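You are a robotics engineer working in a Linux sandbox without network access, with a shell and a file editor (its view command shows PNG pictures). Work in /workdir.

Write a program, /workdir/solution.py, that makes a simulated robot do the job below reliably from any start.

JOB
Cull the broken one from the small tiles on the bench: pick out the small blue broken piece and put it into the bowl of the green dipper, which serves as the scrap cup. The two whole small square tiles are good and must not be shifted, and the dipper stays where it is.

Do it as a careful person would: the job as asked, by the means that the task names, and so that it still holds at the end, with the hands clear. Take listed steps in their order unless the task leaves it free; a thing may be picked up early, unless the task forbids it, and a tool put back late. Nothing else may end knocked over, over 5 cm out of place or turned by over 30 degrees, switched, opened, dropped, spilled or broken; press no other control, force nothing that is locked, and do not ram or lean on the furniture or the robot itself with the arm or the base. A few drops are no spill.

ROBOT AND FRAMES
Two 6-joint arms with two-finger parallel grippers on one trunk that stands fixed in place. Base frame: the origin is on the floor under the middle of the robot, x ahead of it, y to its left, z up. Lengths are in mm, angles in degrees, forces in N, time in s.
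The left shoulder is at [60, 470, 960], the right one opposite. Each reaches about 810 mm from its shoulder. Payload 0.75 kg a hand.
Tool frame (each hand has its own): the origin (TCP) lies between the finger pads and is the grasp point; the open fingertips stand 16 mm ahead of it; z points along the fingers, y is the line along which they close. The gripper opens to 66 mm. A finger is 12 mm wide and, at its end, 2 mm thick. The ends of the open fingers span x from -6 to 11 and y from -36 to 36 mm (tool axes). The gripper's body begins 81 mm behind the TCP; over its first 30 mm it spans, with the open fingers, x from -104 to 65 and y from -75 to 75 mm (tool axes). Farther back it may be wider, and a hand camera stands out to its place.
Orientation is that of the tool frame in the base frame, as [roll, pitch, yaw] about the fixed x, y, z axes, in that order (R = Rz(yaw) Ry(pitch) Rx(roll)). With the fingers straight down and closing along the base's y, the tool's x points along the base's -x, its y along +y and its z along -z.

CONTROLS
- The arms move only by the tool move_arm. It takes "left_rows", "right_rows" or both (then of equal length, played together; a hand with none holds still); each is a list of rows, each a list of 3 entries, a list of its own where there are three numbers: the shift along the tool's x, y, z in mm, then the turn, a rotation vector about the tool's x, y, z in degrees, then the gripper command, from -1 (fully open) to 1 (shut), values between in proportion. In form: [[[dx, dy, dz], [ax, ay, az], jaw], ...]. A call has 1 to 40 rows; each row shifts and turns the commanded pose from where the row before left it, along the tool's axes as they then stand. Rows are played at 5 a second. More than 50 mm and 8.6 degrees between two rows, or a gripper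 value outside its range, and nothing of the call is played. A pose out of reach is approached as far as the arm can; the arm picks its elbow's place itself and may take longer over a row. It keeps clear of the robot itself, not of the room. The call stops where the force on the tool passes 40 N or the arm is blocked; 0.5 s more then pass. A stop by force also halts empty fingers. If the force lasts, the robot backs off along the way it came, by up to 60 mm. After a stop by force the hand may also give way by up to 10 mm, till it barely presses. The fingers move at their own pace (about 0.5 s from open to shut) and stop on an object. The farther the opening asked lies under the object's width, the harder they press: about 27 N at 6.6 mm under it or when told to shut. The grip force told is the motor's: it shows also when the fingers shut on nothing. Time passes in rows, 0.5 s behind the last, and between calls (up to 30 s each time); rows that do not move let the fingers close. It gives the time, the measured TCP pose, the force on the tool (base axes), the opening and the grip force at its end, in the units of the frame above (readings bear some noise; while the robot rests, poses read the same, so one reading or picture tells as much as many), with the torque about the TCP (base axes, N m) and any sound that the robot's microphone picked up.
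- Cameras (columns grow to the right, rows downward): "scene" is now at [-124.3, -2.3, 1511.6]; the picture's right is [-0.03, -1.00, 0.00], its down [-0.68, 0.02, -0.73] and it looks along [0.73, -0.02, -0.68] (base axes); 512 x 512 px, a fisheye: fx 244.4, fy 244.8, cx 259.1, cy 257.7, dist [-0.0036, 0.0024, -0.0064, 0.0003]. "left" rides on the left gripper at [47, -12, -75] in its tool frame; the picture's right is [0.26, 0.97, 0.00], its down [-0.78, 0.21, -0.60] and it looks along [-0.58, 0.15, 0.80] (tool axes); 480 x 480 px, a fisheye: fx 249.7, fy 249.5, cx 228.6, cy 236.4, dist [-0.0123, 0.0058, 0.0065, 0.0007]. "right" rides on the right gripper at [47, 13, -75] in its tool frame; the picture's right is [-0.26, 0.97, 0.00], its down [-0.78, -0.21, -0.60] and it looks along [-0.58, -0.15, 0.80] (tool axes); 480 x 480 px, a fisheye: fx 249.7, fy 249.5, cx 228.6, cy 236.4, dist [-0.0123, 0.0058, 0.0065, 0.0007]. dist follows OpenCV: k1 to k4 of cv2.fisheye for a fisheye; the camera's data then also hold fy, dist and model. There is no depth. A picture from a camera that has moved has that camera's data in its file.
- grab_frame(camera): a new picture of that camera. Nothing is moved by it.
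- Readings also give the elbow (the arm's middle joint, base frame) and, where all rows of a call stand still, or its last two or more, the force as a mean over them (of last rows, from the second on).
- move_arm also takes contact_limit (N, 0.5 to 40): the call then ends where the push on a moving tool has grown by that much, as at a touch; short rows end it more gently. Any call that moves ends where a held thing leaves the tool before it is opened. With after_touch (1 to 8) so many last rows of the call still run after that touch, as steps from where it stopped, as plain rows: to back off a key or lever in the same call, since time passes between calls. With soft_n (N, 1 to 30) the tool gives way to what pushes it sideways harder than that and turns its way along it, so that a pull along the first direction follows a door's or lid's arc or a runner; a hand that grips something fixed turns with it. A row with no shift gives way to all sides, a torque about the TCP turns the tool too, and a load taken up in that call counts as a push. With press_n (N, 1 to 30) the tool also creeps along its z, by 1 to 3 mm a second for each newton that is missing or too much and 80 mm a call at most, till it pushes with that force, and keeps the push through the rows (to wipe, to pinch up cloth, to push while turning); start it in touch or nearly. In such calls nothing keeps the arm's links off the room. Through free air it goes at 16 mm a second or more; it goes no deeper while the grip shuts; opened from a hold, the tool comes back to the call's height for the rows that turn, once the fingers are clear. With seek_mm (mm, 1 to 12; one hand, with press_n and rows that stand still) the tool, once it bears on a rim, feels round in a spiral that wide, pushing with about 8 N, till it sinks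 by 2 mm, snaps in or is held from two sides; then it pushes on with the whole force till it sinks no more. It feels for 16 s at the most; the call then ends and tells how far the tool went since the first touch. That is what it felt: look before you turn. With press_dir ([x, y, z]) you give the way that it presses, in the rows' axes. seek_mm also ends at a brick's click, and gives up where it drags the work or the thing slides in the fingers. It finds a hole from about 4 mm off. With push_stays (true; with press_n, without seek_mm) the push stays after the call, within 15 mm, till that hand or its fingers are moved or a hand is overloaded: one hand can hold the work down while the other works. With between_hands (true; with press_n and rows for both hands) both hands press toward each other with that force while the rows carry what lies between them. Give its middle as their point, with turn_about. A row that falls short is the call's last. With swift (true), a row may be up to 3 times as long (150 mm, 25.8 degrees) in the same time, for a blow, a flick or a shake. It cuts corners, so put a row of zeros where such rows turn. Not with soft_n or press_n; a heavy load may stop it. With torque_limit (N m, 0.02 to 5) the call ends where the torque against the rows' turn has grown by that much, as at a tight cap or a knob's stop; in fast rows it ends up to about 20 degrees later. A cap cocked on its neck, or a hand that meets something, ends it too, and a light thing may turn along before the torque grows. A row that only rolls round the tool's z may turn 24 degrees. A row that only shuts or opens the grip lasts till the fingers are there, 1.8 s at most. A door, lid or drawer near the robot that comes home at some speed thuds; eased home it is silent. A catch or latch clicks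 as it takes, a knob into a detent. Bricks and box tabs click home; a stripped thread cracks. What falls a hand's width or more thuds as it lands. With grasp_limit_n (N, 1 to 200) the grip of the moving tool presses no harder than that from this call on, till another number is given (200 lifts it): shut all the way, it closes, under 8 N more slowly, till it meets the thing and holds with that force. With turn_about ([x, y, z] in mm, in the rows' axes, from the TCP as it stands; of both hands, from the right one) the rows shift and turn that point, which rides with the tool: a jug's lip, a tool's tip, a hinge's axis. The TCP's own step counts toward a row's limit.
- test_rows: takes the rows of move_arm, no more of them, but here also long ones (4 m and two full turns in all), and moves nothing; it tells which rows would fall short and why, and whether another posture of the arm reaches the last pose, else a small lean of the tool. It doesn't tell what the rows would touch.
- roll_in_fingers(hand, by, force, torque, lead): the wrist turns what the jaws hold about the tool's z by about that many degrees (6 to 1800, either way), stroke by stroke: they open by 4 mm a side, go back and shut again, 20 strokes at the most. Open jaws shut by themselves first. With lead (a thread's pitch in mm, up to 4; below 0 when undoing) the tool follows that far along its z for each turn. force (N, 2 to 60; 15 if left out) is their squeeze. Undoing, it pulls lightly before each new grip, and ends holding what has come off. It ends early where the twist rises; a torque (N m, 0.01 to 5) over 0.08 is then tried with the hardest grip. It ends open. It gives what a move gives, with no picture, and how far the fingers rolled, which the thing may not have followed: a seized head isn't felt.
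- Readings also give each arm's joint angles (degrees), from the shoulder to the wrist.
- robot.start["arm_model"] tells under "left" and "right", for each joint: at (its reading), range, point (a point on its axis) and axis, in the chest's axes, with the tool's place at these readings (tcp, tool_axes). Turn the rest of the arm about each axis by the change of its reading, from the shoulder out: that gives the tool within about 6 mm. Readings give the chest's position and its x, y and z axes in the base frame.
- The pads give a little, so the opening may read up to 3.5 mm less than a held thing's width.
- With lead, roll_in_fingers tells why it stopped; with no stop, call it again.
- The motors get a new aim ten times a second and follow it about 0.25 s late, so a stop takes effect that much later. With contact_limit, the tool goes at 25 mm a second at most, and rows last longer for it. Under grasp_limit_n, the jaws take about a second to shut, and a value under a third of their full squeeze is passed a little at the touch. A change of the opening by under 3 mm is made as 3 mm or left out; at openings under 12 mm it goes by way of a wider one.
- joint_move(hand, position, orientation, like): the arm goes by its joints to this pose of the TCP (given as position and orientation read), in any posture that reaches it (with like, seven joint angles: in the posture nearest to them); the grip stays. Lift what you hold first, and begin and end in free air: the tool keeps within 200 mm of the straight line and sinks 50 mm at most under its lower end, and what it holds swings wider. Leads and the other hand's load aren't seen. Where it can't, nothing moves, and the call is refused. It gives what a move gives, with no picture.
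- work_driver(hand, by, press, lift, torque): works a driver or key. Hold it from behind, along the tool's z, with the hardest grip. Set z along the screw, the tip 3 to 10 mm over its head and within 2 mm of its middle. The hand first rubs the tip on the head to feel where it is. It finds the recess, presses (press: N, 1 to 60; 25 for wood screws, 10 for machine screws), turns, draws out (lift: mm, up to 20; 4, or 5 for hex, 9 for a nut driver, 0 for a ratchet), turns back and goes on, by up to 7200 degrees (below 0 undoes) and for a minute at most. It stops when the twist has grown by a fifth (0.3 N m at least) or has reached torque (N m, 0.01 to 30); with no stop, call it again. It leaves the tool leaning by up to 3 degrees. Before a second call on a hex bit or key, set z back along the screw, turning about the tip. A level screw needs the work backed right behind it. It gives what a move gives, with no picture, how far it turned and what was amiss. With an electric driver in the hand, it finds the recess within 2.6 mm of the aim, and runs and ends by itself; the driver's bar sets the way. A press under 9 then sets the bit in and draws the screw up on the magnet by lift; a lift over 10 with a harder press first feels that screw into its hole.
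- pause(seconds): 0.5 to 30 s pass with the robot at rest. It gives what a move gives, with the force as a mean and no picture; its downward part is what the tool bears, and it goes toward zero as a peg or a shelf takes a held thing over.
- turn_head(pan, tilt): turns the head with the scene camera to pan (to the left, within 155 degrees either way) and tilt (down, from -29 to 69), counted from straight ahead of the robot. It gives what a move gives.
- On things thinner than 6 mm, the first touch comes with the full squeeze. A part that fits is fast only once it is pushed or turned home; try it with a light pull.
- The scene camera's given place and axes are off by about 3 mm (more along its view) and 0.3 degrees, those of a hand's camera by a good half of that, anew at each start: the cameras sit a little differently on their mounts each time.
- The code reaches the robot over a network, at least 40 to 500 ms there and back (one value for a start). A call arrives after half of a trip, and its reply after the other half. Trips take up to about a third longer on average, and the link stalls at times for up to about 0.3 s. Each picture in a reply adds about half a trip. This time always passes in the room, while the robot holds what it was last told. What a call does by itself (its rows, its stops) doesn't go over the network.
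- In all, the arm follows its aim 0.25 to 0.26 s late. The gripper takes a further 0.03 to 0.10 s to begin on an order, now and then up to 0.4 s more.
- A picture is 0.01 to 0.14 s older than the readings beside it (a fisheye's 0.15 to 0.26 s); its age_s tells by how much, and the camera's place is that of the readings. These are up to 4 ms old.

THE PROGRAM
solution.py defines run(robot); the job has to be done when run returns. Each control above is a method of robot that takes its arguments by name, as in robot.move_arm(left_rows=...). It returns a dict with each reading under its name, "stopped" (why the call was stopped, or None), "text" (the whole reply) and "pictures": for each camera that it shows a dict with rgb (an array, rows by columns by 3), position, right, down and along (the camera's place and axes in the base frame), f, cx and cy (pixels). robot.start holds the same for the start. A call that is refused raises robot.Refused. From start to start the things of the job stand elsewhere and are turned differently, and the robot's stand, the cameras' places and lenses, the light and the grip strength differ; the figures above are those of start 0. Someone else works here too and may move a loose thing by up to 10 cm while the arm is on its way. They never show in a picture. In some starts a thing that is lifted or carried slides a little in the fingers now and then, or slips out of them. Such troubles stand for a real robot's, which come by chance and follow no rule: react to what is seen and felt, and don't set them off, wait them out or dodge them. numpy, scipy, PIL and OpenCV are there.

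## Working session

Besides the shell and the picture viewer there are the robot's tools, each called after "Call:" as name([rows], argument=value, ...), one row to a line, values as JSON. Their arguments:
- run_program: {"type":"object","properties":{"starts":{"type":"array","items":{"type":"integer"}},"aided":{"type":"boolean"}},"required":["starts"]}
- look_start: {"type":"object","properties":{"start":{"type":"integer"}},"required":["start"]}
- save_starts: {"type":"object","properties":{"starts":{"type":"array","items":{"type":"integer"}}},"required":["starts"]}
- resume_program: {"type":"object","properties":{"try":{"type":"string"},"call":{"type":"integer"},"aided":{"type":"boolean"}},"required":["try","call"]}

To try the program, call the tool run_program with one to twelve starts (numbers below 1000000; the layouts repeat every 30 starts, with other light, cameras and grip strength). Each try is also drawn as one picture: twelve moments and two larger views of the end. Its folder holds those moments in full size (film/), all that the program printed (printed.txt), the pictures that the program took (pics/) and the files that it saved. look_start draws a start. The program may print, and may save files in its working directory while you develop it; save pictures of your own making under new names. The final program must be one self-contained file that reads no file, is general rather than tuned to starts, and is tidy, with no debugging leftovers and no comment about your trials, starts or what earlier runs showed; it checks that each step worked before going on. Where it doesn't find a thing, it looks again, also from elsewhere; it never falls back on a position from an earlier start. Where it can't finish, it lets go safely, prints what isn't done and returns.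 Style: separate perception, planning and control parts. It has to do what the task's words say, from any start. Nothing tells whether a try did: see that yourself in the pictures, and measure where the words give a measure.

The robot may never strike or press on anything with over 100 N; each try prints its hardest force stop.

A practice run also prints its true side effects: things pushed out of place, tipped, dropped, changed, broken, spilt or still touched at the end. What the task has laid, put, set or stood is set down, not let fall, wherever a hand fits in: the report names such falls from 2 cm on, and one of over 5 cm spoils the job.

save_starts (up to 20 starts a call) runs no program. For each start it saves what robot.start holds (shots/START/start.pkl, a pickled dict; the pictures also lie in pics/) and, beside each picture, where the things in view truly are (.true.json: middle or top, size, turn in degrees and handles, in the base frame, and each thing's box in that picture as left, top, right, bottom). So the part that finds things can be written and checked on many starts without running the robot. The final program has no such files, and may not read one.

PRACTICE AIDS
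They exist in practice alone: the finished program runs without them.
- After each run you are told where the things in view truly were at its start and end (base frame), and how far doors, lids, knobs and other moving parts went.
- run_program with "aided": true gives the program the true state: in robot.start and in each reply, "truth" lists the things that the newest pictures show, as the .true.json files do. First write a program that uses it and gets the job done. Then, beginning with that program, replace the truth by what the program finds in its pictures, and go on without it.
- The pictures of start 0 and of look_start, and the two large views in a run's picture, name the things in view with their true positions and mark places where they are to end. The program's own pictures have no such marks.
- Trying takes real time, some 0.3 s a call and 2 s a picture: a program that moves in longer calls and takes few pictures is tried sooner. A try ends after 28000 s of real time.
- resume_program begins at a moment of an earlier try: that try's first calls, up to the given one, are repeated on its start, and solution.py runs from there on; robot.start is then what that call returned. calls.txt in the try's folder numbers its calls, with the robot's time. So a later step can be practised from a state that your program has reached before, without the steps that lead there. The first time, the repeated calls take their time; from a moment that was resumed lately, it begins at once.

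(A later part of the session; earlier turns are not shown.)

```bash
cd /workdir/dev; cat p1_perc.py
```

```text
# ----------------------------------------------------------------------------------
# Perception
# ----------------------------------------------------------------------------------

MAP_STEP = 2.0


def bench_grid(z):
    """Points at one height all over the part of the bench that is worked on."""
    x, y = np.meshgrid(np.arange(340, 690, MAP_STEP), np.arange(-460, 280, MAP_STEP), indexing="ij")
    return np.stack([x, y, np.full_like(x, z)], -1)


class View:
    """One fisheye picture, colour balanced, with the pose of its camera."""

    def __init__(self, picture, opening=FULL_OPENING, held=None):
        # Of a hand's camera: the tool's pose, its opening, and the piece's pose in it.
        self.tool, self.opening, self.held = None, opening, held
        self.pose = make_pose(axes_from(picture["along"], picture["right"]), picture["position"])
        self.origin = self.pose[:3, 3]
        self.focal = np.array([picture["f"], picture.get("fy", picture["f"])])
        self.centre = np.array([picture["cx"], picture["cy"]])
        self.lens = np.r_[np.asarray(picture.get("dist", np.zeros(4)))[::-1], 1.0]
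        self.rgb = np.asarray(picture["rgb"], np.float32)
        self.rgb = self._balanced(self.rgb)

    def _balanced(self, rgb):
        """Take out the colour cast: the commonest tint of the grey bench, or else of the whole picture."""
        smooth = cv2.blur(rgb, (3, 3))
        bench = bench_grid(BENCH_Z)[::4, ::4].reshape(-1, 3)
        columns, rows = self.project(bench[~self.hides(bench)]).astype(int).T
        for pixels in (smooth[rows, columns], smooth[::5, ::5].reshape(-1, 3)):
            high, low = pixels.max(1), pixels.min(1)
            grey = pixels[(high - low < 0.3 * high) & (high > 95) & (high < 245)]
            if len(grey) > 200:
                break
        else:
            return rgb
        tints = grey / grey.mean(1, keepdims=True)
        apart = np.linalg.norm(tints[::len(tints) // 200 + 1, None] - tints, axis=2)
        commonest = (np.exp(-(apart / 0.015) ** 2) @ grey.mean(1) ** 4).argmax()
        cast = np.median(tints[apart[commonest] < 0.02], axis=0)
        clipped = np.clip((rgb.min(2, keepdims=True) - 215) / 35, 0, 1)
        return (rgb / cast * (1 - clipped) + rgb * clipped).astype(np.float32)

    def project(self, points):
        q = (np.asarray(points, float) - self.origin) @ self.pose[:3, :3]
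        radius = np.hypot(q[..., 0], q[..., 1]) + 1e-9
        theta = np.arctan2(radius, q[..., 2])
        bent = theta * np.polyval(self.lens, theta ** 2)
        return q[..., :2] * (bent / radius)[..., None] * self.focal + self.centre

    def ray(self, pixels):
        m = (np.asarray(pixels, float) - self.centre) / self.focal
        bent = np.linalg.norm(m, axis=-1, keepdims=True) + 1e-9
        theta = bent
        for _ in range(6):
            theta = bent / np.polyval(self.lens, theta ** 2)
        return np.concatenate([m * np.sin(theta) / bent, np.cos(theta)], -1) @ self.pose[:3, :3].T

    def from_above(self, z):
        """The bench's grid at this height, and the colour seen at each of its points."""
        grid = bench_grid(z)
        pixels = self.project(grid).astype(np.float32)
        return grid, cv2.remap(self.rgb, pixels[..., 0], pixels[..., 1], cv2.INTER_LINEAR)

    def hides(self, points):
        """Which points lie outside the picture or behind the fingers of the camera's hand."""
        pixels = self.project(points)
        size = np.array(self.rgb.shape[1::-1])
        hidden = ((pixels < 3) | (pixels > size - 4)).any(1)
        hidden |= np.linalg.norm(pixels - self.centre, axis=1) > 1.08 * self.focal[0]
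        if self.tool is not None:
            sight = np.linspace(self.origin, points, 40)[10:-1]
            x, y, z = np.moveaxis(transform(np.linalg.inv(self.tool), sight), -1, 0)
            half_width, thickness = finger_section(FINGER_TIP - z)
            out = np.abs(y) - self.opening / 2
            hidden |= ((z < FINGER_TIP + 2) & (np.abs(x - PAD_X) < half_width + 3)
                       & (out > -1) & (out < thickness + 3)).any(0)
        return hidden


class CloseUp:
    """A distortion-free crop of a view around a point, at a fixed scale there."""

    SCALE = 2.0  # pixels per mm

    def __init__(self, view, target, reach):
        self.origin = view.origin
        self.axes = axes_from(target - view.origin, view.pose[:3, 0])
        self.focal = self.SCALE * np.linalg.norm(target - view.origin)
        self.middle = int(reach * self.SCALE)
        steps = np.arange(2 * self.middle + 1)
        source = view.project(self.origin + self.ray(np.stack(np.meshgrid(steps, steps), -1)))
        source = source.astype(np.float32)
        rgb = cv2.remap(view.rgb, source[..., 0], source[..., 1], cv2.INTER_LINEAR)
        self.rgb = cv2.GaussianBlur(rgb, (0, 0), 0.8)

    def project(self, points):
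        q = (points - self.origin) @ self.axes
        return q[..., :2] / np.maximum(q[..., 2:], 1.0) * self.focal + self.middle

    def ray(self, pixels):
        m = (np.asarray(pixels, float) - self.middle) / self.focal
        return unit(np.concatenate([m, np.ones_like(m[..., :1])], -1)) @ self.axes.T

    def point(self, pixels):
        """The points seen at these pixels, taken to be as far off as the target."""
        return self.origin + self.ray(pixels) * self.focal / self.SCALE

    def sample(self, pixels):
        pixels = pixels.astype(np.float32)
        return cv2.remap(self.rgb, pixels[..., 0], pixels[..., 1], cv2.INTER_LINEAR)


def blueness(rgb, brightness=0):
    """How blue each pixel is for its own brightness, or for the given one if it is darker."""
    red, green, blue = np.moveaxis(rgb, -1, 0)
    return (blue - red - 2 * np.maximum(green - blue, 0)) / (np.maximum(blue, brightness) + 60)


def greenness(rgb):
    red, green, blue = np.moveaxis(rgb, -1, 0)
    return (green - np.maximum(red, blue)) / (green + 25)


def orangeness(rgb):
    red, green, blue = np.moveaxis(rgb, -1, 0)
    return (np.minimum(red, 1.3 * green) - blue - 2 * np.maximum(green - red, 0)) / (red + 60)


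def blurred(image, mm):
    return cv2.GaussianBlur(image, (0, 0), mm / MAP_STEP)


def blobs(mask, gap):
    """The pixels (column, row) of each patch of the mask; gaps this wide are bridged."""
    joined = cv2.dilate(mask.astype(np.uint8), np.ones((gap, gap), np.uint8))
    count, labels = cv2.connectedComponents(joined)
    found = [np.argwhere(mask & (labels == i))[:, ::-1] for i in range(1, count)]
    return sorted(found, key=len, reverse=True)


def peak(grid, score, least):
    """The point of the grid with the highest score, if that is high enough."""
    log('      peak %.3f' % score.max())  # DEV
    return grid[np.unravel_index(score.argmax(), score.shape)] if score.max() > least else None


def spot_tiles(view):
    """The middle of the stacked tiles: four orange corners, with no orange between or around them."""
    grid, rgb = view.from_above(TILES_Z)
    orange = np.maximum(blurred(orangeness(rgb), 4), 0)

    def around(radius, directions):
        return [np.roll(orange, np.round(radius * d / MAP_STEP).astype(int), (0, 1)) for d in directions[:, :2]]

    scores = []
    for first in range(0, 18, 3):
        corners, sides = CIRCLE[first::18], CIRCLE[(first + 9) % 18::18]
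        outside = np.median(around(0.7 * TILE_WIDTH, sides) + around(0.9 * TILE_WIDTH, corners), 0)
        scores.append(np.min(around(0.5 * TILE_WIDTH, corners), 0) - orange - outside)
    return peak(grid, blurred(np.max(scores, 0), 3), 0.08)


def spot_piece(view, least=0.06):
    """Roughly where the piece lies: the spot of its size that is bluest against its surroundings."""
    grid, rgb = view.from_above(TILES_Z + PIECE_THICKNESS / 2)
    blue = np.maximum(blueness(rgb), 0)
    return peak(grid, blurred(blue, 8) - 1.5 * blurred(blue, 40), least)


def spot_bowl(view):
    """Roughly where the bowl's mouth is: the middle of the deepest green."""
    grid, rgb = view.from_above(MOUTH_Z)
    green = blurred(greenness(rgb), 5)
    log('      green %.3f' % green.max())  # DEV
    cells = blobs(green > max(0.65 * green.max(), 0.15), 5)
    if not cells or len(cells[0]) * MAP_STEP ** 2 < 600:
        return None
    return grid[cells[0][:, 1], cells[0][:, 0]].mean(0)


def resting_poses(place):
    """The ways the piece can rest around a place: on either face or on a side."""
    return [make_pose(turn(UP * yaw) @ axes_from(-down, AHEAD + LEFT).T, place)
            for down in PIECE_NORMALS for yaw in np.arange(8) * np.pi / 4]


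@dataclass
class Doubt:
    """How far a guessed pose may be off: shifts and turns along these axes."""
    shift: tuple
    degrees: tuple
    axes: np.ndarray

    def apply(self, pose, x):
        return nudged(pose, self.axes @ (x[:3] * self.shift),
                      self.axes @ np.radians(x[3:] * self.degrees))


@dataclass
class Sighting:
    """A fitted pose, the share of its outline that was seen, and a score to compare fits by."""
    pose: np.ndarray
    quality: float
    score: float = 0.0


class PieceFitter:
    """Fits the piece's prism to a close-up: first to its blue, then to its edges."""

    DIRECTIONS = np.array([(np.cos(a), np.sin(a)) for a in np.arange(32) * np.pi / 16])
    STEP = 0.5  # pixels between samples across an edge

    def __init__(self, view, place):
        self.view = view
        self.crop = CloseUp(view, place, 75)
        self.threshold, self.brightness = 0.08, 0
        self.blue = self._blue_patch()
        if self.blue is not None:
            # The dark fingers mirror the blue; against the piece's brightness that counts for little.
            colours = self.crop.rgb[self.blue[:, 1], self.blue[:, 0]]
            self.brightness = np.median(colours[:, 2])
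            self.threshold = max(0.08, 0.35 * np.percentile(blueness(colours), 90))
            self.blue = self._blue_patch()
        if self.blue is not None:
            self.extent = np.percentile(self.blue @ self.DIRECTIONS.T, 99.5, axis=0)

    def _blue_patch(self):
        patches = blobs(blueness(self.crop.rgb, self.brightness) > self.threshold, 9)
        return max((pixels for pixels in patches if len(pixels) > 100), key=self._prominence, default=None)

    def _prominence(self, pixels):
        off = np.linalg.norm(pixels.mean(0) - self.crop.middle) / CloseUp.SCALE
        return len(pixels) / (1 + (off / 35) ** 2)

    def fit(self, guesses, doubt):
        """The best fit that starts from one of the guessed poses, or None."""
        if self.blue is None:
            return None
        rough = sorted((self._fit_blue(guess, doubt) for guess in guesses), key=lambda fit: fit[0])
        starts = [(guess, x) for _, guess, x in rough[:8]]
        if len(guesses) == 1:
            starts.append((guesses[0], np.zeros(6)))
        _, _, guess, x = max((self._fit_edges(guess, doubt, x) for guess, x in starts), key=lambda fit: fit[0])
        # A side face is easily missed or taken for a wider one: try the neighbouring fits too.
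        nearer = 14 * unit(self.view.origin - guess[:3, 3]) @ doubt.axes / doubt.shift
        steps = np.vstack([np.r_[nearer, 0, 0, 0], 1.2 * np.eye(6)[3:]])
        score, quality, _, x = max((self._fit_edges(guess, doubt, x + step) for step in (0, *steps, *-steps)),
                                   key=lambda fit: fit[0])
        return Sighting(doubt.apply(guess, x), quality, score)

    def _spare(self, pose):
        """By how many pixels the prism reaches beyond the blue, in each direction."""
        corners = self.crop.project(transform(pose, PIECE_CORNERS))
        return (corners @ self.DIRECTIONS.T).max(0) - self.extent

    def _fit_blue(self, guess, doubt):
        def residuals(x):
            spare = self._spare(doubt.apply(guess, x))
            return np.r_[np.where(spare < 0, spare / 2, 0.6 * np.log1p(np.abs(spare) / 4)), x]

        result = least_squares(residuals, np.zeros(6), method="lm", max_nfev=70)
        return result.cost, guess, result.x

    def _visible_edges(self, pose):
        """Points on the edges in sight, their directions, and how much each one counts."""
        eye = transform(np.linalg.inv(pose), self.crop.origin)
        facing = (PIECE_NORMALS @ eye - PIECE_FACE_DISTANCES) / np.linalg.norm(eye)
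        corners = self.crop.project(transform(pose, PIECE_CORNERS))
        samples = []
        for a, b, *faces in PIECE_EDGES:
            low, high = np.sort(facing[faces])
            # The far edge of a face that is seen at a graze cannot be told from the near one.
            if high < 0.1:
                continue
            count = int(np.linalg.norm(corners[a] - corners[b]) / 6)
            side = PIECE_CORNERS[b] - PIECE_CORNERS[a]
            samples += [(*(PIECE_CORNERS[a] + side * (i + 0.5) / count), *unit(side), low < 0.1)
                        for i in range(count)]
        samples = np.reshape(samples, (-1, 7))
        shown = ~self.view.hides(transform(pose, samples[:, :3]))
        return samples[shown, :3], samples[shown, 3:6], samples[shown, 6] > 0

    def _edge_strength(self, pose, points, along, outline, reach):
        """How well each offset across the edges looks like an edge of the piece."""
        pixels = self.crop.project(transform(pose, points))
        tangent = unit(self.crop.project(transform(pose, points + along)) - pixels)
        normal = tangent[:, ::-1] * (1, -1)
        normal *= np.sign(((pixels - self.crop.project(pose[:3, 3])) * normal).sum(1, keepdims=True))
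        offsets = np.arange(-reach - 5, reach + 5.1, self.STEP)
        line = pixels[:, None] + normal[:, None] * offsets[:, None]
        colour = np.mean([self.crop.sample(line + tangent[:, None] * s) for s in (-4, -2, 0, 2, 4)], 0)
        tone = np.log(colour + 30)
        change = tone[:, 13:-7] - tone[:, 7:-13] - 0.22 * (tone[:, 20:] - tone[:, :-20])
        shade = change.mean(2, keepdims=True)
        strength = np.sqrt(shade[..., 0] ** 2 + 2 * ((change - shade) ** 2).sum(2))
        peak = strength >= cv2.dilate(strength, np.ones((1, 9), np.uint8))
        # The piece is blue or grey, never warm or green, and nothing beside it is blue.
        blue = blueness(colour, self.brightness)
        own = np.clip(1 + (blue + 0.08) / 0.15, 0.05, 1)
        foreign = np.clip(1 - (blue - self.threshold) / 0.1, 0.2, 1)
        likely = np.minimum(own[:, :-20], own[:, 3:-17]) * np.where(outline[:, None], foreign[:, 20:], own[:, 20:])
        return pixels, normal, offsets[10:-10], peak * likely * strength / (strength + 0.04)

    def _fit_edges(self, guess, doubt, x):
        """Score, share of the outline matched, guess and parameters of the nearest fit."""
        for reach in (10, 7, 5, 3, 3):
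            pose = doubt.apply(guess, x)
            points, along, outline = self._visible_edges(pose)
            if len(points) < 8:
                return -np.inf, 0.0, guess, x
            pixels, normal, offsets, strength = self._edge_strength(pose, points, along, outline, reach)
            best = (strength * np.exp(-(offsets / reach) ** 2)).argmax(1)
            weight = strength[np.arange(len(best)), best]
            edge = pixels + normal * offsets[best, None]

            def misses(x):
                seen = self.crop.project(transform(doubt.apply(guess, x), points))
                return ((seen - edge) * normal).sum(1)

            def residuals(x):
                miss = misses(x)
                robust = np.sign(miss) * np.sqrt(np.log1p((miss * 3 / reach) ** 2))
                overflow = np.minimum(self._spare(doubt.apply(guess, x)) + 3, 0)
                return np.r_[1.5 * weight * robust, overflow / 2, x]

            x = least_squares(residuals, x, method="lm", max_nfev=28).x
        match = weight * np.exp(-(misses(x) / 1.5) ** 2)
        overflow = np.maximum(-self._spare(doubt.apply(guess, x)) - 3, 0).mean()
        score = (match - np.where(outline, 0.3, 0.2)).sum() - 10 * overflow - 0.5 * x @ x
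        quality = (match[outline] > 0.3).sum() / max(outline.sum(), 15) - 0.2 * overflow
        return score, quality, guess, x


def likelier(usual, unusual):
    """The usual sighting, unless it is poor and the one that the function gives is clearly better."""
    if usual is None or usual.quality > 0.8:
        return usual
    other = unusual()
    return other if other.score > usual.score + 7 else usual


def find_resting_piece(view, place):
    """The pose of the piece that rests near a place, any way up; it may lean on something."""
    fitter = PieceFitter(view, place)
    if fitter.blue is None:
        return None
    ray = fitter.crop.ray(fitter.blue.mean(0))
    guesses = resting_poses(view.origin + ray * np.linalg.norm(place - view.origin))
    return likelier(fitter.fit(guesses, Doubt((15, 15, 15), (3, 3, 20), np.eye(3))),
                    lambda: fitter.fit(guesses, Doubt((15, 15, 15), (18, 18, 20), np.eye(3))))


def track_piece(view, guess, shift, degrees):
    """The pose of the piece, known to within about so many mm and degrees."""
    doubt = Doubt(np.ones(3) * shift, np.ones(3) * degrees, guess[:3, :3])
    return PieceFitter(view, guess[:3, 3]).fit([guess], doubt)


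def track_resting_piece(view, piece):
    """The pose of the piece that rests about so."""
    doubt = Doubt((6, 6, 6), (2.5, 2.5, 4), np.eye(3))
    return PieceFitter(view, piece[:3, 3]).fit([levelled(piece)], doubt)


def track_held_piece(view):
    """The pose of the piece in the camera's own hand, where it can only slide between the pads."""
    guess, axes = view.tool @ view.held, view.tool[:3, :3]
    pad = np.array([PAD_X, 0, FINGER_TIP / 2])
    swung = [view.tool @ make_pose(turn(LEFT * angle), pad) @ nudged(view.held, -pad)
             for angle in np.radians(np.arange(-75, 76, 15))]
    fitter = PieceFitter(view, guess[:3, 3])
    seen = likelier(fitter.fit([guess], Doubt((4, 1.5, 4), (1, 5, 1), axes)),
                    lambda: fitter.fit(swung, Doubt((10, 1.5, 10), (2, 10, 2), axes)))
    if seen is not None:
        # It cannot have slid upwards, so a fit that lies higher has taken it to be too near.
        sight, rise = unit(seen.pose[:3, 3] - view.origin), max(seen.pose[2, 3] - guess[2, 3], 0)
        seen.pose = nudged(seen.pose, sight * min(rise, 10) / max(-sight[2], 0.8))
    return seen


class Rim:
    """The bowl's rim in one view: where the green of the inside ends at the pale lip."""

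    def __init__(self, view, place):
        self.view = view
        self.crop = CloseUp(view, place, 95)
        found = np.vstack([self._border(level) for level in (0.2, 0.36, 0.5)])
        found = found[np.unique(found[:, :2] // 2.5, axis=0, return_index=True)[1]]
        # The bowl's outside is never as deep a green as most of its inside.
        self.pixels, self.weights = found[:, :2], np.clip((found[:, 2] - 0.15) / 0.25, 0.2, 1)

    def _border(self, level):
        """Column, row and inner greenness of each clear step on the border of this much green."""
        green = greenness(self.crop.rgb)
        mask = np.zeros(green.shape, np.uint8)
        for patch in blobs(green > level, 3):
            mask[patch[:, 1], patch[:, 0]] = len(patch) > 300
        contours = cv2.findContours(mask, cv2.RETR_EXTERNAL, cv2.CHAIN_APPROX_NONE)[0]
        if not contours:
            return np.zeros((0, 3))
        pixels = np.vstack(contours)[:, 0]
        slope_y, slope_x = np.gradient(cv2.GaussianBlur(mask.astype(np.float32), (0, 0), 3))
        normal = -unit(np.stack([slope_x, slope_y], -1)[pixels[:, 1], pixels[:, 0]])
        offsets = np.arange(-6, 6.1, 0.5)
        colour = self.crop.sample(pixels[:, None] + normal[:, None] * offsets[:, None])
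        green = greenness(colour)
        each, at = np.arange(len(pixels)), (green[:, :-8] - green[:, 8:]).argmax(1)
        inner, outer = colour[each, at], colour[each, at + 8]
        edge = pixels + normal * offsets[at + 4, None]
        clear = (greenness(inner) - greenness(outer) > 0.04 + 0.15 * greenness(inner))
        clear &= (outer[:, 0] > inner[:, 0] + 8) & (blueness(outer) < 0.08) & ~self._covered(edge + 3 * normal)
        return np.column_stack([edge, greenness(inner)])[clear]

    def _covered(self, pixels):
        covered = self.view.hides(self.crop.point(pixels))
        if self.view.held is not None:
            covered |= self._beyond(pixels, transform(self.view.tool @ self.view.held, PIECE_CORNERS)) < 4
        return covered

    def _beyond(self, pixels, points):
        """How far each pixel lies outside the convex picture of these points."""
        extent = (self.crop.project(points) @ CIRCLE.T[:2]).max(0)
        return (pixels @ CIRCLE.T[:2] - extent).max(1)

    def misses(self, bowl):
        return self._beyond(self.pixels, transform(bowl, RIM))

    def middle(self):
        return self.crop.point(np.average(self.pixels, 0, self.weights ** 3))

    def share_matched(self, bowl):
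        matched = self.pixels[np.abs(self.misses(bowl)) < 2] - self.crop.project(bowl[:3, 3])
        return len(np.unique(np.arctan2(matched[:, 1], matched[:, 0]) // (np.pi / 12))) / 24


def find_bowl(views, guess, shift, degrees):
    """The bowl's pose, known to within about so many mm and degrees.

    One view leaves two mirrored tilts open; several views share the tilt and settle it.
    """
    rims = [Rim(view, guess[:3, 3]) for view in views]
    if min(len(rim.pixels) for rim in rims) < 25:
        return None
    doubt = Doubt(np.ones(3) * shift, (degrees, degrees, 0), guess[:3, :3])

    def poses(x):
        return [doubt.apply(guess, np.r_[place, x[:2], 0]) for place in x[2:].reshape(-1, 3)]

    def residuals(x, tolerance):
        parts = [x]
        for rim, pose in zip(rims, poses(x)):
            miss = rim.misses(pose)
            parts.append(0.35 * rim.weights * np.sign(miss) * np.sqrt(np.log1p((miss / tolerance) ** 2)))
        return np.concatenate(parts)

    def settle(x):
        for tolerance in (8, 3, 1.5):
            result = least_squares(residuals, x, args=(tolerance,), method="lm", max_nfev=25 * len(x))
            x = result.x
        return result

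    seen = np.concatenate([(rim.middle() - guess[:3, 3]) @ doubt.axes / shift for rim in rims])
    tilts = [(0, 0)] if len(views) == 1 else CIRCLE[::18, :2]
    starts = [np.zeros(2 + len(seen))] + [np.r_[tilt, seen] for tilt in tilts]
    found = poses(min(map(settle, starts), key=lambda result: result.cost).x)
    place = np.mean([pose[:3, 3] for pose in found], axis=0)
    return Sighting(make_pose(found[0][:3, :3], place), min(map(Rim.share_matched, rims, found)))


def lies_in_bowl(piece, bowl):
    return np.linalg.norm((piece[:3, 3] - transform(bowl, -BELLY_DEPTH * UP))[:2]) < MOUTH_RADIUS


def piece_in_bowl(view, bowl):
    """Whether a good part of the piece's blue is seen through the bowl's mouth."""
    x, y = np.meshgrid(*[np.arange(-MOUTH_RADIUS, MOUTH_RADIUS)] * 2)
    mouth = transform(bowl, np.stack([x, y, 0 * x], -1)[np.hypot(x, y) < 0.9 * MOUTH_RADIUS])
    columns, rows = view.project(mouth[~view.hides(mouth)]).round().astype(int).T
    colours = cv2.blur(view.rgb, (3, 3))[rows, columns]
    # Glare on the green looks pale blue, since the green is the first to be clipped.
    blue = (blueness(colours, 80) > 0.1) & (colours[:, 1] < 238) & (colours[:, 2] > colours[:, 1])
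    log('      blue', blue.sum())  # DEV
    return blue.sum() > 120
```

```bash
cd /workdir/dev; cat p2_plan.py
```

```text
# ----------------------------------------------------------------------------------
# Planning
# ----------------------------------------------------------------------------------

LOOKING_Z = 975.0
HANDOVER_Z = 995.0
TRAVEL_Z = 1020.0
FACE_OPENING = 52.0
RELEASE_PLAY = 7.0
TIP_CLEARANCE = 6.0
SIDESTEP = 5.0  # of a slanted edge grip, to the side that the hand's body leans to
FLOOR_GAP = 6.0
BODY_ROOM = 21.0
FOREARM_ROOM = 62.0
ROOM_IN_RESERVE = 18.0
LEAST_SPARE = 9.0  # of the arm's reach
EASY_SPARE = 26.0  # with less, the joints' friction reads as a large force on the tool
DETOUR_COST = 120.0  # of a grip from which the piece has to be laid down and taken again

# The hand behind its fingers, in the tool frame: knuckles, rail, camera and the box opposite.
HAND_BODY = np.array([(0, y, -45) for y in (-58, 58)]
                     + list(itertools.product((-20, 20), (-76, -38, 0, 38, 76), (-73, -105)))
                     + list(itertools.product((65,), (-20, 20), (-70, -100)))
                     + list(itertools.product((-104, -65), (-22, 22), (-85, -130))), float)


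class Surroundings:
    """What the arms keep clear of, as upright blocks with rounded corners."""

    # Each block: x, y, half length, half width, heading, corner radius, top.
    BENCH = np.array([(0, 0, 2000, 2000, 0, 0, BENCH_Z)])
    # Measured from the middle of the stacked tiles.
    WORKPLACE = np.array([
        (0, 0, 50, 50, 0, 0, TILES_Z),                       # the tiles
        (288, -5, 164, 328, 0, 0, 974),                      # the upturned tray
        (250, -40, 0, 0, 0, 170, 998),                       # the lid on it
        (110, -67, 125, 13, 1.13, 0, 1015),                  # the stick on the lid
        (330, 100, 160, 400, 0, 0, 1050),                    # the things farther back
        (33, 577, 0, 0, 0, 210, 997),                        # the basin
        (-25, 404, 55, 5, -0.17, 12, 1068),                  # its handle
        (-62, 430, 0, 0, 0, 16, 1091)])                      # the ladle in it

    def __init__(self):
        self.tiles = None
        self.blocks = self.fixed = self.BENCH

    def place_tiles(self, tiles):
        self.tiles = tiles
        self.blocks = self.fixed = np.vstack([self.BENCH, self.WORKPLACE + np.r_[tiles[:2], np.zeros(5)]])

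    def place_dipper(self, bowl):
        belly, lean = transform(bowl, -BELLY_DEPTH * UP), bowl[:3, 2] * (1, 1, 0)
        handle = belly + 85 * unit(lean)
        self.blocks = np.vstack([
            self.fixed,
            (*belly[:2], 0, 0, 0, BOWL_RADIUS + 3, bowl[2, 3] + MOUTH_RADIUS * np.linalg.norm(lean)),
            (*handle[:2], 60, 14, np.arctan2(lean[1], lean[0]), 0, BENCH_Z + 40)])

    def clearance(self, points, first_block=0):
        """How far each point is from the nearest block."""
        x, y, length, width, heading, radius, top = self.blocks[first_block:].T
        local = ((points[:, :1] - x) + 1j * (points[:, 1:2] - y)) * np.exp(-1j * heading)
        beside = self._outside(np.abs(local.real) - length, np.abs(local.imag) - width) - radius
        return self._outside(beside, points[:, 2:] - top).min(1)

    @staticmethod
    def _outside(a, b):
        return np.hypot(np.maximum(a, 0), np.maximum(b, 0)) + np.minimum(np.maximum(a, b), 0)


class Kinematics:
    """Tells how comfortably an arm, elbow up, reaches a pose of its tool."""

    def __init__(self, model, chest, surroundings):
        shoulder, elbow, wrist = np.array(model["point"])[[1, 3, 5]]
        self.surroundings = surroundings
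        self.shoulder = shoulder + chest
        self.side = np.sign(shoulder[1])
        self.upper = np.linalg.norm(elbow - shoulder)
        self.fore = np.linalg.norm(wrist - elbow)
        self.hand = np.linalg.norm(model["tcp"] - wrist)

    def _links(self, tool):
        """From shoulder to wrist, the elbow's axis, and the forearm's direction."""
        to_wrist = tool[:3, 3] - self.hand * tool[:3, 2] - self.shoulder
        span, across = np.linalg.norm(to_wrist), unit(np.cross(UP, to_wrist))
        cosine = min((span ** 2 + self.fore ** 2 - self.upper ** 2) / (2 * span * self.fore), 1)
        forearm = (cosine * to_wrist + np.sqrt(1 - cosine ** 2) * np.cross(across, to_wrist)) / span
        return to_wrist, across, forearm

    def posture(self, tool):
        """Reach to spare in mm, and the wrist's twist, bend and roll in degrees."""
        to_wrist, across, forearm = self._links(tool)
        hinge = unit(np.cross(forearm, tool[:3, 2]))
        twist = np.arctan2(np.cross(across, hinge) @ forearm, across @ hinge)
        roll = np.arctan2(np.cross(hinge, tool[:3, 1]) @ tool[:3, 2], hinge @ tool[:3, 1])
        bend = angle_between(forearm, tool[:3, 2])
        return (self.upper + self.fore - np.linalg.norm(to_wrist), *np.degrees([twist, bend, roll]))

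    def elevation(self, tool):
        """The upper arm's angle above the level."""
        to_wrist, across, forearm = self._links(tool)
        upper = to_wrist - self.fore * forearm
        return np.arctan2(upper[2], upper @ np.cross(across, UP))

    def swung(self, tool, angle):
        """Where the tool gets to if the shoulder alone raises the arm by this angle."""
        return make_pose(turn(-angle * self._links(tool)[1]), self.shoulder) @ nudged(tool, -self.shoulder)

    def shoulder_torque(self, tool, force, moment):
        """The torque in N m with which this load on the tool would raise the arm."""
        return -(np.cross(tool[:3, 3] - self.shoulder, force) / 1000 + moment) @ self._links(tool)[1]

    def room(self, tool):
        """How much more room than they need the hand's body and the forearm have."""
        to_wrist, _, forearm = self._links(tool)
        along = self.shoulder + to_wrist - np.linspace(0, self.fore, 16)[:, None] * forearm
        return (self.surroundings.clearance(transform(tool, HAND_BODY)).min() - BODY_ROOM,
                self.surroundings.clearance(along).min() - FOREARM_ROOM)

    def passes(self, poses):
        """Whether the arm gets through these poses, if need be with less room than it likes."""
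        return all(min(self.room(pose)) > -ROOM_IN_RESERVE for pose in poses)

    def margins(self, tool, spare_wanted):
        """How far the pose is from each of the arm's limits and from the things around."""
        spare, twist, bend, roll = self.posture(tool)
        return np.r_[spare - spare_wanted, 75 - abs(twist), bend - 22, 118 - bend, 160 - abs(roll),
                     self.room(tool)]

    def strain(self, tool, spare_wanted=25):
        """Zero for a pose well within reach and clear of things, growing with what it lacks."""
        return np.maximum(-self.margins(tool, spare_wanted), 0).sum()

    def awkwardness(self, tool):
        """By how many degrees the wrist leaves the range where it can follow any small correction."""
        _, twist, bend, roll = self.posture(tool)
        return np.maximum([abs(twist) - 50, 42 - bend, abs(roll) - 135], 0)

    def within_reach(self, tool, spare=EASY_SPARE):
        """The pose, drawn towards the shoulder if the arm would have less reach to spare."""
        to_wrist = self._links(tool)[0]
        excess = np.linalg.norm(to_wrist) - (self.upper + self.fore - spare)
        return nudged(tool, -unit(to_wrist) * max(excess, 0))

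    def turning_points(self, start, goal):
        """Poses on the way that keep the wrist from rolling through its end stop."""
        first, last = self.posture(start)[3], self.posture(goal)[3]
        if abs(last - first) < 120:
            return []
        z = unit(start[:3, 2] + goal[:3, 2])
        middle = make_pose(axes_from(z, start[:3, 0]), (start[:3, 3] + goal[:3, 3]) / 2)
        roll = np.radians((first + last) / 2 - self.posture(middle)[3])
        return [nudged(middle, rotation=z * roll)]

    def path(self, start, goals, pace):
        """Poses at most pace mm apart that lead through the goals, easing off at each."""
        poses = []
        for goal in goals:
            shift, swing = (goal - start)[:3, 3], turn_between(start, goal)
            count = max(np.linalg.norm(shift) / pace, np.degrees(np.linalg.norm(swing)) / 8)
            share = np.linspace(0, 1, int(np.ceil(1.25 * count)) + 2)[1:]
            share -= 0.25 * np.sin(2 * np.pi * share) / (2 * np.pi)
            spare = np.clip(min(self.posture(start)[0], self.posture(goal)[0]), LEAST_SPARE, EASY_SPARE)
            poses += [self.within_reach(nudged(start, shift * s, swing * s), spare) for s in share]
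            start = poses[-1]
        return poses

    def outward(self, place):
        """The level direction from the shoulder to a place."""
        return unit((place - self.shoulder) * (1, 1, 0))

    def leaning(self, place, lean, roll):
        """Tool axes that lean away from the shoulder; unrolled, the camera is on the near side."""
        outward = self.outward(place)
        return axes_from(outward * np.sin(lean) - UP * np.cos(lean), -outward) @ turn(UP * roll)

    def parking_pose(self):
        return make_pose(axes_from(-UP, -AHEAD), (280, 270 * self.side, 1140))


@dataclass
class Grip:
    """A tool pose in the piece's frame, and whether it takes the faces or the edges."""
    pose: np.ndarray
    by_faces: bool

    def width(self):
        return np.ptp(PIECE_CORNERS @ PIECE_NORMALS[0 if self.by_faces else 2])

    def opening(self):
        return FACE_OPENING if self.by_faces else FULL_OPENING

    def seated(self, held):
        """The piece's pose in the tool frame once the pads have squared and centred it."""
        normal = held[:3, :3] @ PIECE_NORMALS[0 if self.by_faces else 2]
        held = nudged(held, rotation=turn_onto(normal, LEFT * np.sign(normal[1])))
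        across = transform(held, PIECE_CORNERS)[:, 1]
        return nudged(held, -LEFT * (across.min() + across.max()) / 2)


def backed_off(tool, gap):
    return nudged(tool, -gap * tool[:3, 2])


def raised_to(tool, z):
    return nudged(tool, UP * max(z - tool[2, 3], 0))


def finger_points(opening):
    """Points along the edges of both fingers, in the tool frame."""
    back = np.arange(0, 72, 3.0)
    half_width, thickness = finger_section(back)
    return np.vstack([np.column_stack([PAD_X + edge * half_width,
                                       side * (opening / 2 + outer * thickness),
                                       FINGER_TIP - back])
                      for side in (-1, 1) for edge in (-1, 1) for outer in (0, 1)])


def edge_grip(face, camera_side, lean, slant):
    """Across the long side and the blunt corner, the fingertips just short of the far face."""
    z = np.array([-np.sin(lean), 0, -face * np.cos(lean)])
    rotation = turn(AHEAD * face * slant) @ axes_from(z, AHEAD * camera_side)
    middle = (10.0, 4.2 - SIDESTEP * np.sign(slant), 0)
    pose = make_pose(rotation, middle - rotation @ (PAD_X, 0, FINGER_TIP - 6))
    lowest = (transform(pose, finger_points(FULL_OPENING))[:, 2] * face).min()
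    return Grip(nudged(pose, UP * face * (TIP_CLEARANCE - PIECE_THICKNESS / 2 - lowest)), False)


def face_grip(camera_side, heading=np.radians(14)):
    """On both faces, from the wide end, the fingertips just short of the centre of mass."""
    z = np.array([np.cos(heading), np.sin(heading), 0])
    rotation = axes_from(z, np.cross(UP, z) * camera_side)
    return Grip(make_pose(rotation, (0, 1, 0) - rotation @ (PAD_X, 0, FINGER_TIP + 5)), True)


def cheapest(options):
    """The best of options that each begin with their cost."""
    return min(options, key=lambda option: option[0])


def plan_route(kinematics, start, goal, held):
    """Poses that lead up, across and down, just high enough to pass over everything, or None."""
    tips = finger_points(FULL_OPENING)[::24]
    if held is not None:
        tips = np.vstack([tips, transform(held, PIECE_CORNERS)])
    options = []
    for z in np.arange(TRAVEL_Z, 1200, 25):
        first, last = (kinematics.within_reach(raised_to(end, z)) for end in (start, goal))
        stops = [first, *kinematics.turning_points(first, last), last]
        room = min(min(*kinematics.room(pose), kinematics.surroundings.clearance(transform(pose, tips)).min() - 25)
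                   for pose in kinematics.path(stops[0], stops[1:], 25))
        options.append((0.05 * z - min(room, 10), stops + [goal]))
        if room > 10:
            break
    route = cheapest(options)[1]
    return route if kinematics.passes(kinematics.path(route[0], route[1:], 25)) else None


def plan_viewpoint(kinematics, place, look=0):
    """The cost of a tool pose from which the hand's camera looks down on a place, and the pose.

    Each further look prefers another side for the camera.
    """
    sides = (LEFT * kinematics.side, -AHEAD, -LEFT * kinematics.side)
    options = []
    for lean, side, rise in itertools.product(np.radians(np.arange(15, 56, 5)), range(3), (0, 25, 50, 75)):
        z = kinematics.leaning(place, lean, 0)[:, 2]
        tool = make_pose(axes_from(z, sides[side]), place + z * (LOOKING_Z + rise - place[2]) / z[2])
        options.append((kinematics.strain(tool) + 10 * lean + 0.2 * rise + 12 * (side != look), tool))
    return cheapest(options)


def plan_overviews(kinematics):
    """Tool poses from which the hand's camera sees much of the bench."""
    rotation = axes_from(0.35 * AHEAD - UP, LEFT * kinematics.side)
    return [make_pose(rotation, (470, y * kinematics.side, 1130)) for y in (130, 0)]


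def plan_bowl_views(kinematics, bowl):
    """The cost of two tool poses side by side that see into the bowl past the fingers, and the poses."""
    sights = 210 * unit([(-0.12, across * kinematics.side, 1) for across in (0.45, -0.33)])
    options = []
    for lean, roll in itertools.product(np.radians(np.arange(0, 51, 10)), np.radians(np.arange(-150, 151, 30))):
        rotation = kinematics.leaning(bowl[:3, 3], lean, roll)
        tools = [make_pose(rotation, bowl[:3, 3] - rotation @ (sight + CAMERA)) for sight in sights]
        slant = angle_between(-rotation @ sights.sum(0), bowl[:3, 2])
        low = max(990 - min(tool[2, 3] for tool in tools), 0)
        options.append((sum(map(kinematics.strain, tools)) + low + 25 * slant + 4 * abs(roll), tools))
    return cheapest(options)


def leaves_room_for_taker(held, degrees_to_spare=0):
    """Whether a hand that holds the piece so by its edges stays clear of the wide end."""
    return np.degrees(np.arcsin(held[2, 0])) < 3 - degrees_to_spare


def possible_grips(piece):
    """Each grip from above with its cost: by the edges if the piece lies, by the faces if it stands."""
    if abs(piece[2, 2]) > 0.7:
        for camera_side, lean, slant in itertools.product((-1, 1), range(-45, 46, 5), (-5, 0, 5)):
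            grip = edge_grip(np.sign(piece[2, 2]), camera_side, *np.radians([lean, slant]))
            detour = not leaves_room_for_taker(np.linalg.inv(grip.pose), 15)
            yield abs(lean - 15) + abs(slant) + DETOUR_COST * detour, grip
    else:
        for camera_side, heading in itertools.product((-1, 1), range(0, 360, 10)):
            grip = face_grip(camera_side, np.radians(heading))
            lean = np.degrees(angle_between((piece @ grip.pose)[:3, 2], -UP))
            if lean < 50:
                yield lean / 2 + np.ptp(PIECE_CORNERS @ grip.pose[:3, 0]), grip


def plan_pick(kinematics, piece):
    """The cost and the grip for lifting the piece from where it rests."""
    piece, options = levelled(piece), []
    for cost, grip in possible_grips(piece):
        tool = piece @ grip.pose
        strain = kinematics.strain(tool) + kinematics.strain(backed_off(tool, 45))
        fingers = transform(tool, finger_points(grip.opening()))
        cramp = max(-kinematics.surroundings.clearance(fingers, 1).min(), 0)
        options.append((cost + 3 * strain + 3 * cramp + abs(kinematics.posture(tool)[3]) / 10, grip))
    return cheapest(options)


def plan_laying_down(kinematics, picker, held, grip):
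    """A tool pose that leaves the piece flat on a clear spot, where the picker can take it again."""
    surroundings = kinematics.surroundings
    spots = list(itertools.product(surroundings.tiles[0] + np.arange(-30, 50, 25), range(-270, 131, 20)))
    outline = np.vstack([transform(held, PIECE_CORNERS), finger_points(grip.opening())[::5]])
    # Set down aslant, the piece sinks onto a face when the fingers open.
    if grip.by_faces:
        downs = [(0, (0, side * 0.7, 1)) for side in (-1, 1)]
    else:
        downs = [(abs(tilt), turn(LEFT * np.radians(tilt)) @ held[:3, 2] * np.sign(held[2, 2]))
                 for tilt in (-22, 0, 22)]
    options = []
    for (cost, down), yaw in itertools.product(downs, np.radians(np.arange(0, 360, 24))):
        rotation = turn(UP * yaw) @ turn(turn_onto(down, -UP))
        piece = make_pose(rotation) @ held
        face = np.sign(piece[2, 2])
        flat = turn(turn_onto(face * piece[:3, 2], UP)) @ piece[:3, :3]
        height = BENCH_Z + 3 - transform(piece, PIECE_CORNERS)[:, 2].min()
        taking = edge_grip(face, 1, np.radians(25), 0).pose
        for x, y in spots:
            tool = make_pose(rotation, (x - piece[0, 3], y - piece[1, 3], height))
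            spot = make_pose(flat, (x, y, BENCH_Z + PIECE_THICKNESS / 2))
            cramp = max(15 - surroundings.clearance(transform(tool, outline), 1).min(), 0)
            far = max(25 - picker.posture(spot @ taking)[0], 0)
            options.append((cost + 8 * cramp + 6 * kinematics.strain(tool, 15) + 2 * far, tool, spot))
    options.sort(key=lambda option: option[0])
    return cheapest((cost + plan_pick(picker, spot)[0], tool) for cost, tool, spot in options[:25])[1]


def room_for_fingers(rim, opening):
    """How far each point of the rim (in the tool frame) is from the outside of the fingers."""
    half_width, thickness = finger_section(np.maximum(FINGER_TIP - rim[:, 2], 0))
    beyond = np.column_stack([np.abs(rim[:, 0] - PAD_X) - half_width,
                              np.abs(rim[:, 1]) - opening / 2 - thickness, rim[:, 2] - FINGER_TIP])
    return np.linalg.norm(np.maximum(beyond, 0), axis=1) + np.minimum(beyond[:, :2].max(1), 0)


def room_for_corners(corners, way):
    """How far each corner (in the bowl's frame) passes inside the rim on its way in."""
    crossing = (corners - corners[:, 2:] * way / way[2])[:, :2]
    slant = unit(crossing) @ way[:2] / way[2]
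    return (MOUTH_RADIUS - np.linalg.norm(crossing, axis=1)) / np.hypot(1, slant)


def floor_gap(points):
    """How far each point (in the bowl's frame) is from the floor and the lower wall."""
    section = np.column_stack([np.hypot(points[:, 0], points[:, 1]), points[:, 2]])
    inward = unit(np.diff(BOWL_INSIDE, axis=0))[:, ::-1] * (1, -1)
    gap = ((section[:, None] - BOWL_INSIDE[1:]) * inward).sum(2).min(1)
    return np.maximum(gap, points[:, 2] + 25)


@dataclass
class Lowering:
    """Where the tool lets go, the straight way there, the piece's depth and its room at the rim."""
    tool: np.ndarray
    way: np.ndarray
    depth: float
    room: float
    cost: float = 0.0
    parameters: np.ndarray = None

    def short_of(self, gap):
        return nudged(self.tool, -gap * self.way)


def plan_lowering(kinematics, bowl, held, width, earlier=None, rotation=None):
    """A deep and roomy place in the bowl, or None.

    With an earlier plan, the new one keeps near it; with a rotation too, the tool
    keeps these axes and the earlier way.
    """
    corners = transform(held, PIECE_CORNERS)
    to_bowl, outward = np.linalg.inv(bowl), kinematics.outward(bowl[:3, 3])
    sideways = unit(np.cross(UP, bowl[:3, 2]))
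    belly = transform(bowl, -BELLY_DEPTH * UP)
    free = rotation is None

    # x: the piece's place in the bowl, the room left, the tool's lean and roll, the way's lean.
    def lowering(x):
        if free:
            axes = axes_from(np.array([x[4], x[5], -60]), -outward) @ turn(UP * x[6] / 60)
            way = axes @ unit([x[7], x[8], 60])
        else:
            axes, way = rotation, earlier.way
        tool = make_pose(axes, transform(bowl, x[:3]) - axes @ held[:3, 3])
        return Lowering(tool, way, -bowl[2, :3] @ x[:3], x[3])

    def margins(x):
        plan = lowering(x)
        inside = to_bowl @ plan.tool
        placed = transform(inside, corners)
        rim = transform(np.linalg.inv(inside), RIM)
        passing = np.vstack([rim + gap * plan.way @ plan.tool[:3, :3] for gap in (0, 25)])
        values = [room_for_fingers(passing, width + RELEASE_PLAY) - plan.room,
                  room_for_corners(placed, plan.way @ bowl[:3, :3]) - plan.room,
                  floor_gap(placed) - FLOOR_GAP]
        if free:
            values += [kinematics.margins(plan.short_of(gap), 22) for gap in (0, 45, 90)]
        return np.concatenate(values)

    def cost(x):
        # The round-bottomed dipper rolls if the piece comes to lie to one side of its handle.
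        aside = (transform(bowl, x[:3]) - belly) @ sideways
        value = bowl[2, :3] @ x[:3] - 8 * x[3] + 0.32 * x[3] ** 2 + 0.08 * aside ** 2
        if free:
            value += ((x[4:6] - 12 * outward[:2]) ** 2).sum() / 250 + x[6] ** 2 / 6000 + x[7:] @ x[7:] / 100
            # The camera has to see into the mouth all the way.
            camera = transform(to_bowl @ lowering(x).tool, CAMERA)
            value += 60 * max(angle_between(camera, UP) - 0.7, 0) ** 2
        return value

    starts = [np.r_[0, 0, -20, 2, 25 * outward[:2], roll, 0, 0] for roll in (-150, -80, 0, 80, 150)]
    bounds = [(-20, 20), (-20, 20), (-45, 10), (1, 13), (-90, 90), (-90, 90), (-180, 180), (-25, 25), (-25, 25)]
    if not free:
        starts, bounds = [(0, 0, -10, 2), (0, 0, -25, 2)], bounds[:4]
    elif earlier is not None:
        starts = [earlier.parameters, np.r_[0, 0, -20, 2, earlier.parameters[4:7], 0, 0]]
        bounds[6] = earlier.parameters[6] + np.array([-30, 30])
    found = [minimize(cost, x, method="SLSQP", bounds=bounds, constraints={"type": "ineq", "fun": margins},
                      options={"maxiter": 50, "ftol": 0.01, "eps": 0.02}).x for x in starts]
    x = min(found, key=lambda x: cost(x) - 20 * min(margins(x).min(), 0))
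    return replace(lowering(x), cost=cost(x), parameters=x) if margins(x).min() > -2 else None


def plan_takings(both_kinematics, bowl):
    """For each arm, the face grips that get the piece deep enough into the bowl, each after its cost."""
    plans = [[(plan_lowering(kinematics, bowl, np.linalg.inv(grip.pose), grip.width()), grip)
              for grip in (face_grip(-1), face_grip(1))] for kinematics in both_kinematics]
    deepest = max((plan.depth for each in plans for plan, _ in each if plan), default=0)
    return [[(plan.cost, grip) for plan, grip in each if plan and plan.depth >= min(deepest, 10)]
            for each in plans]


def plan_handover(giver, taker, held, takings):
    """The giving tool's pose and the taking grip: low over the bench and easy for both wrists."""
    along = unit((0, -taker.side, -0.9))
    below = unit(np.cross(along, AHEAD) * -taker.side)
    usual = make_pose(axes_from(below * np.sign(held[2, 2]), along),
                      (giver.surroundings.tiles[0], -20 * taker.side, HANDOVER_Z))
    freedom = Doubt((3, 8, 2), (3, 3, 3), np.eye(3))

    def residuals(x, grip):
        piece = freedom.apply(usual, x)
        giving, taking = piece @ np.linalg.inv(held), piece @ grip.pose
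        margins = np.r_[giver.margins(giving, 30), taker.margins(taking, 45),
                        taker.margins(backed_off(taking, 80), 15)] - 10
        return np.r_[x, np.minimum(margins, 0), giver.awkwardness(giving) / 3, taker.awkwardness(taking) / 2]

    options = []
    for cost, grip in takings:
        result = least_squares(residuals, np.zeros(6), args=(grip,), max_nfev=25)
        options.append((cost + result.cost / 5, freedom.apply(usual, result.x) @ np.linalg.inv(held), grip))
    return cheapest(options)[1:]
```

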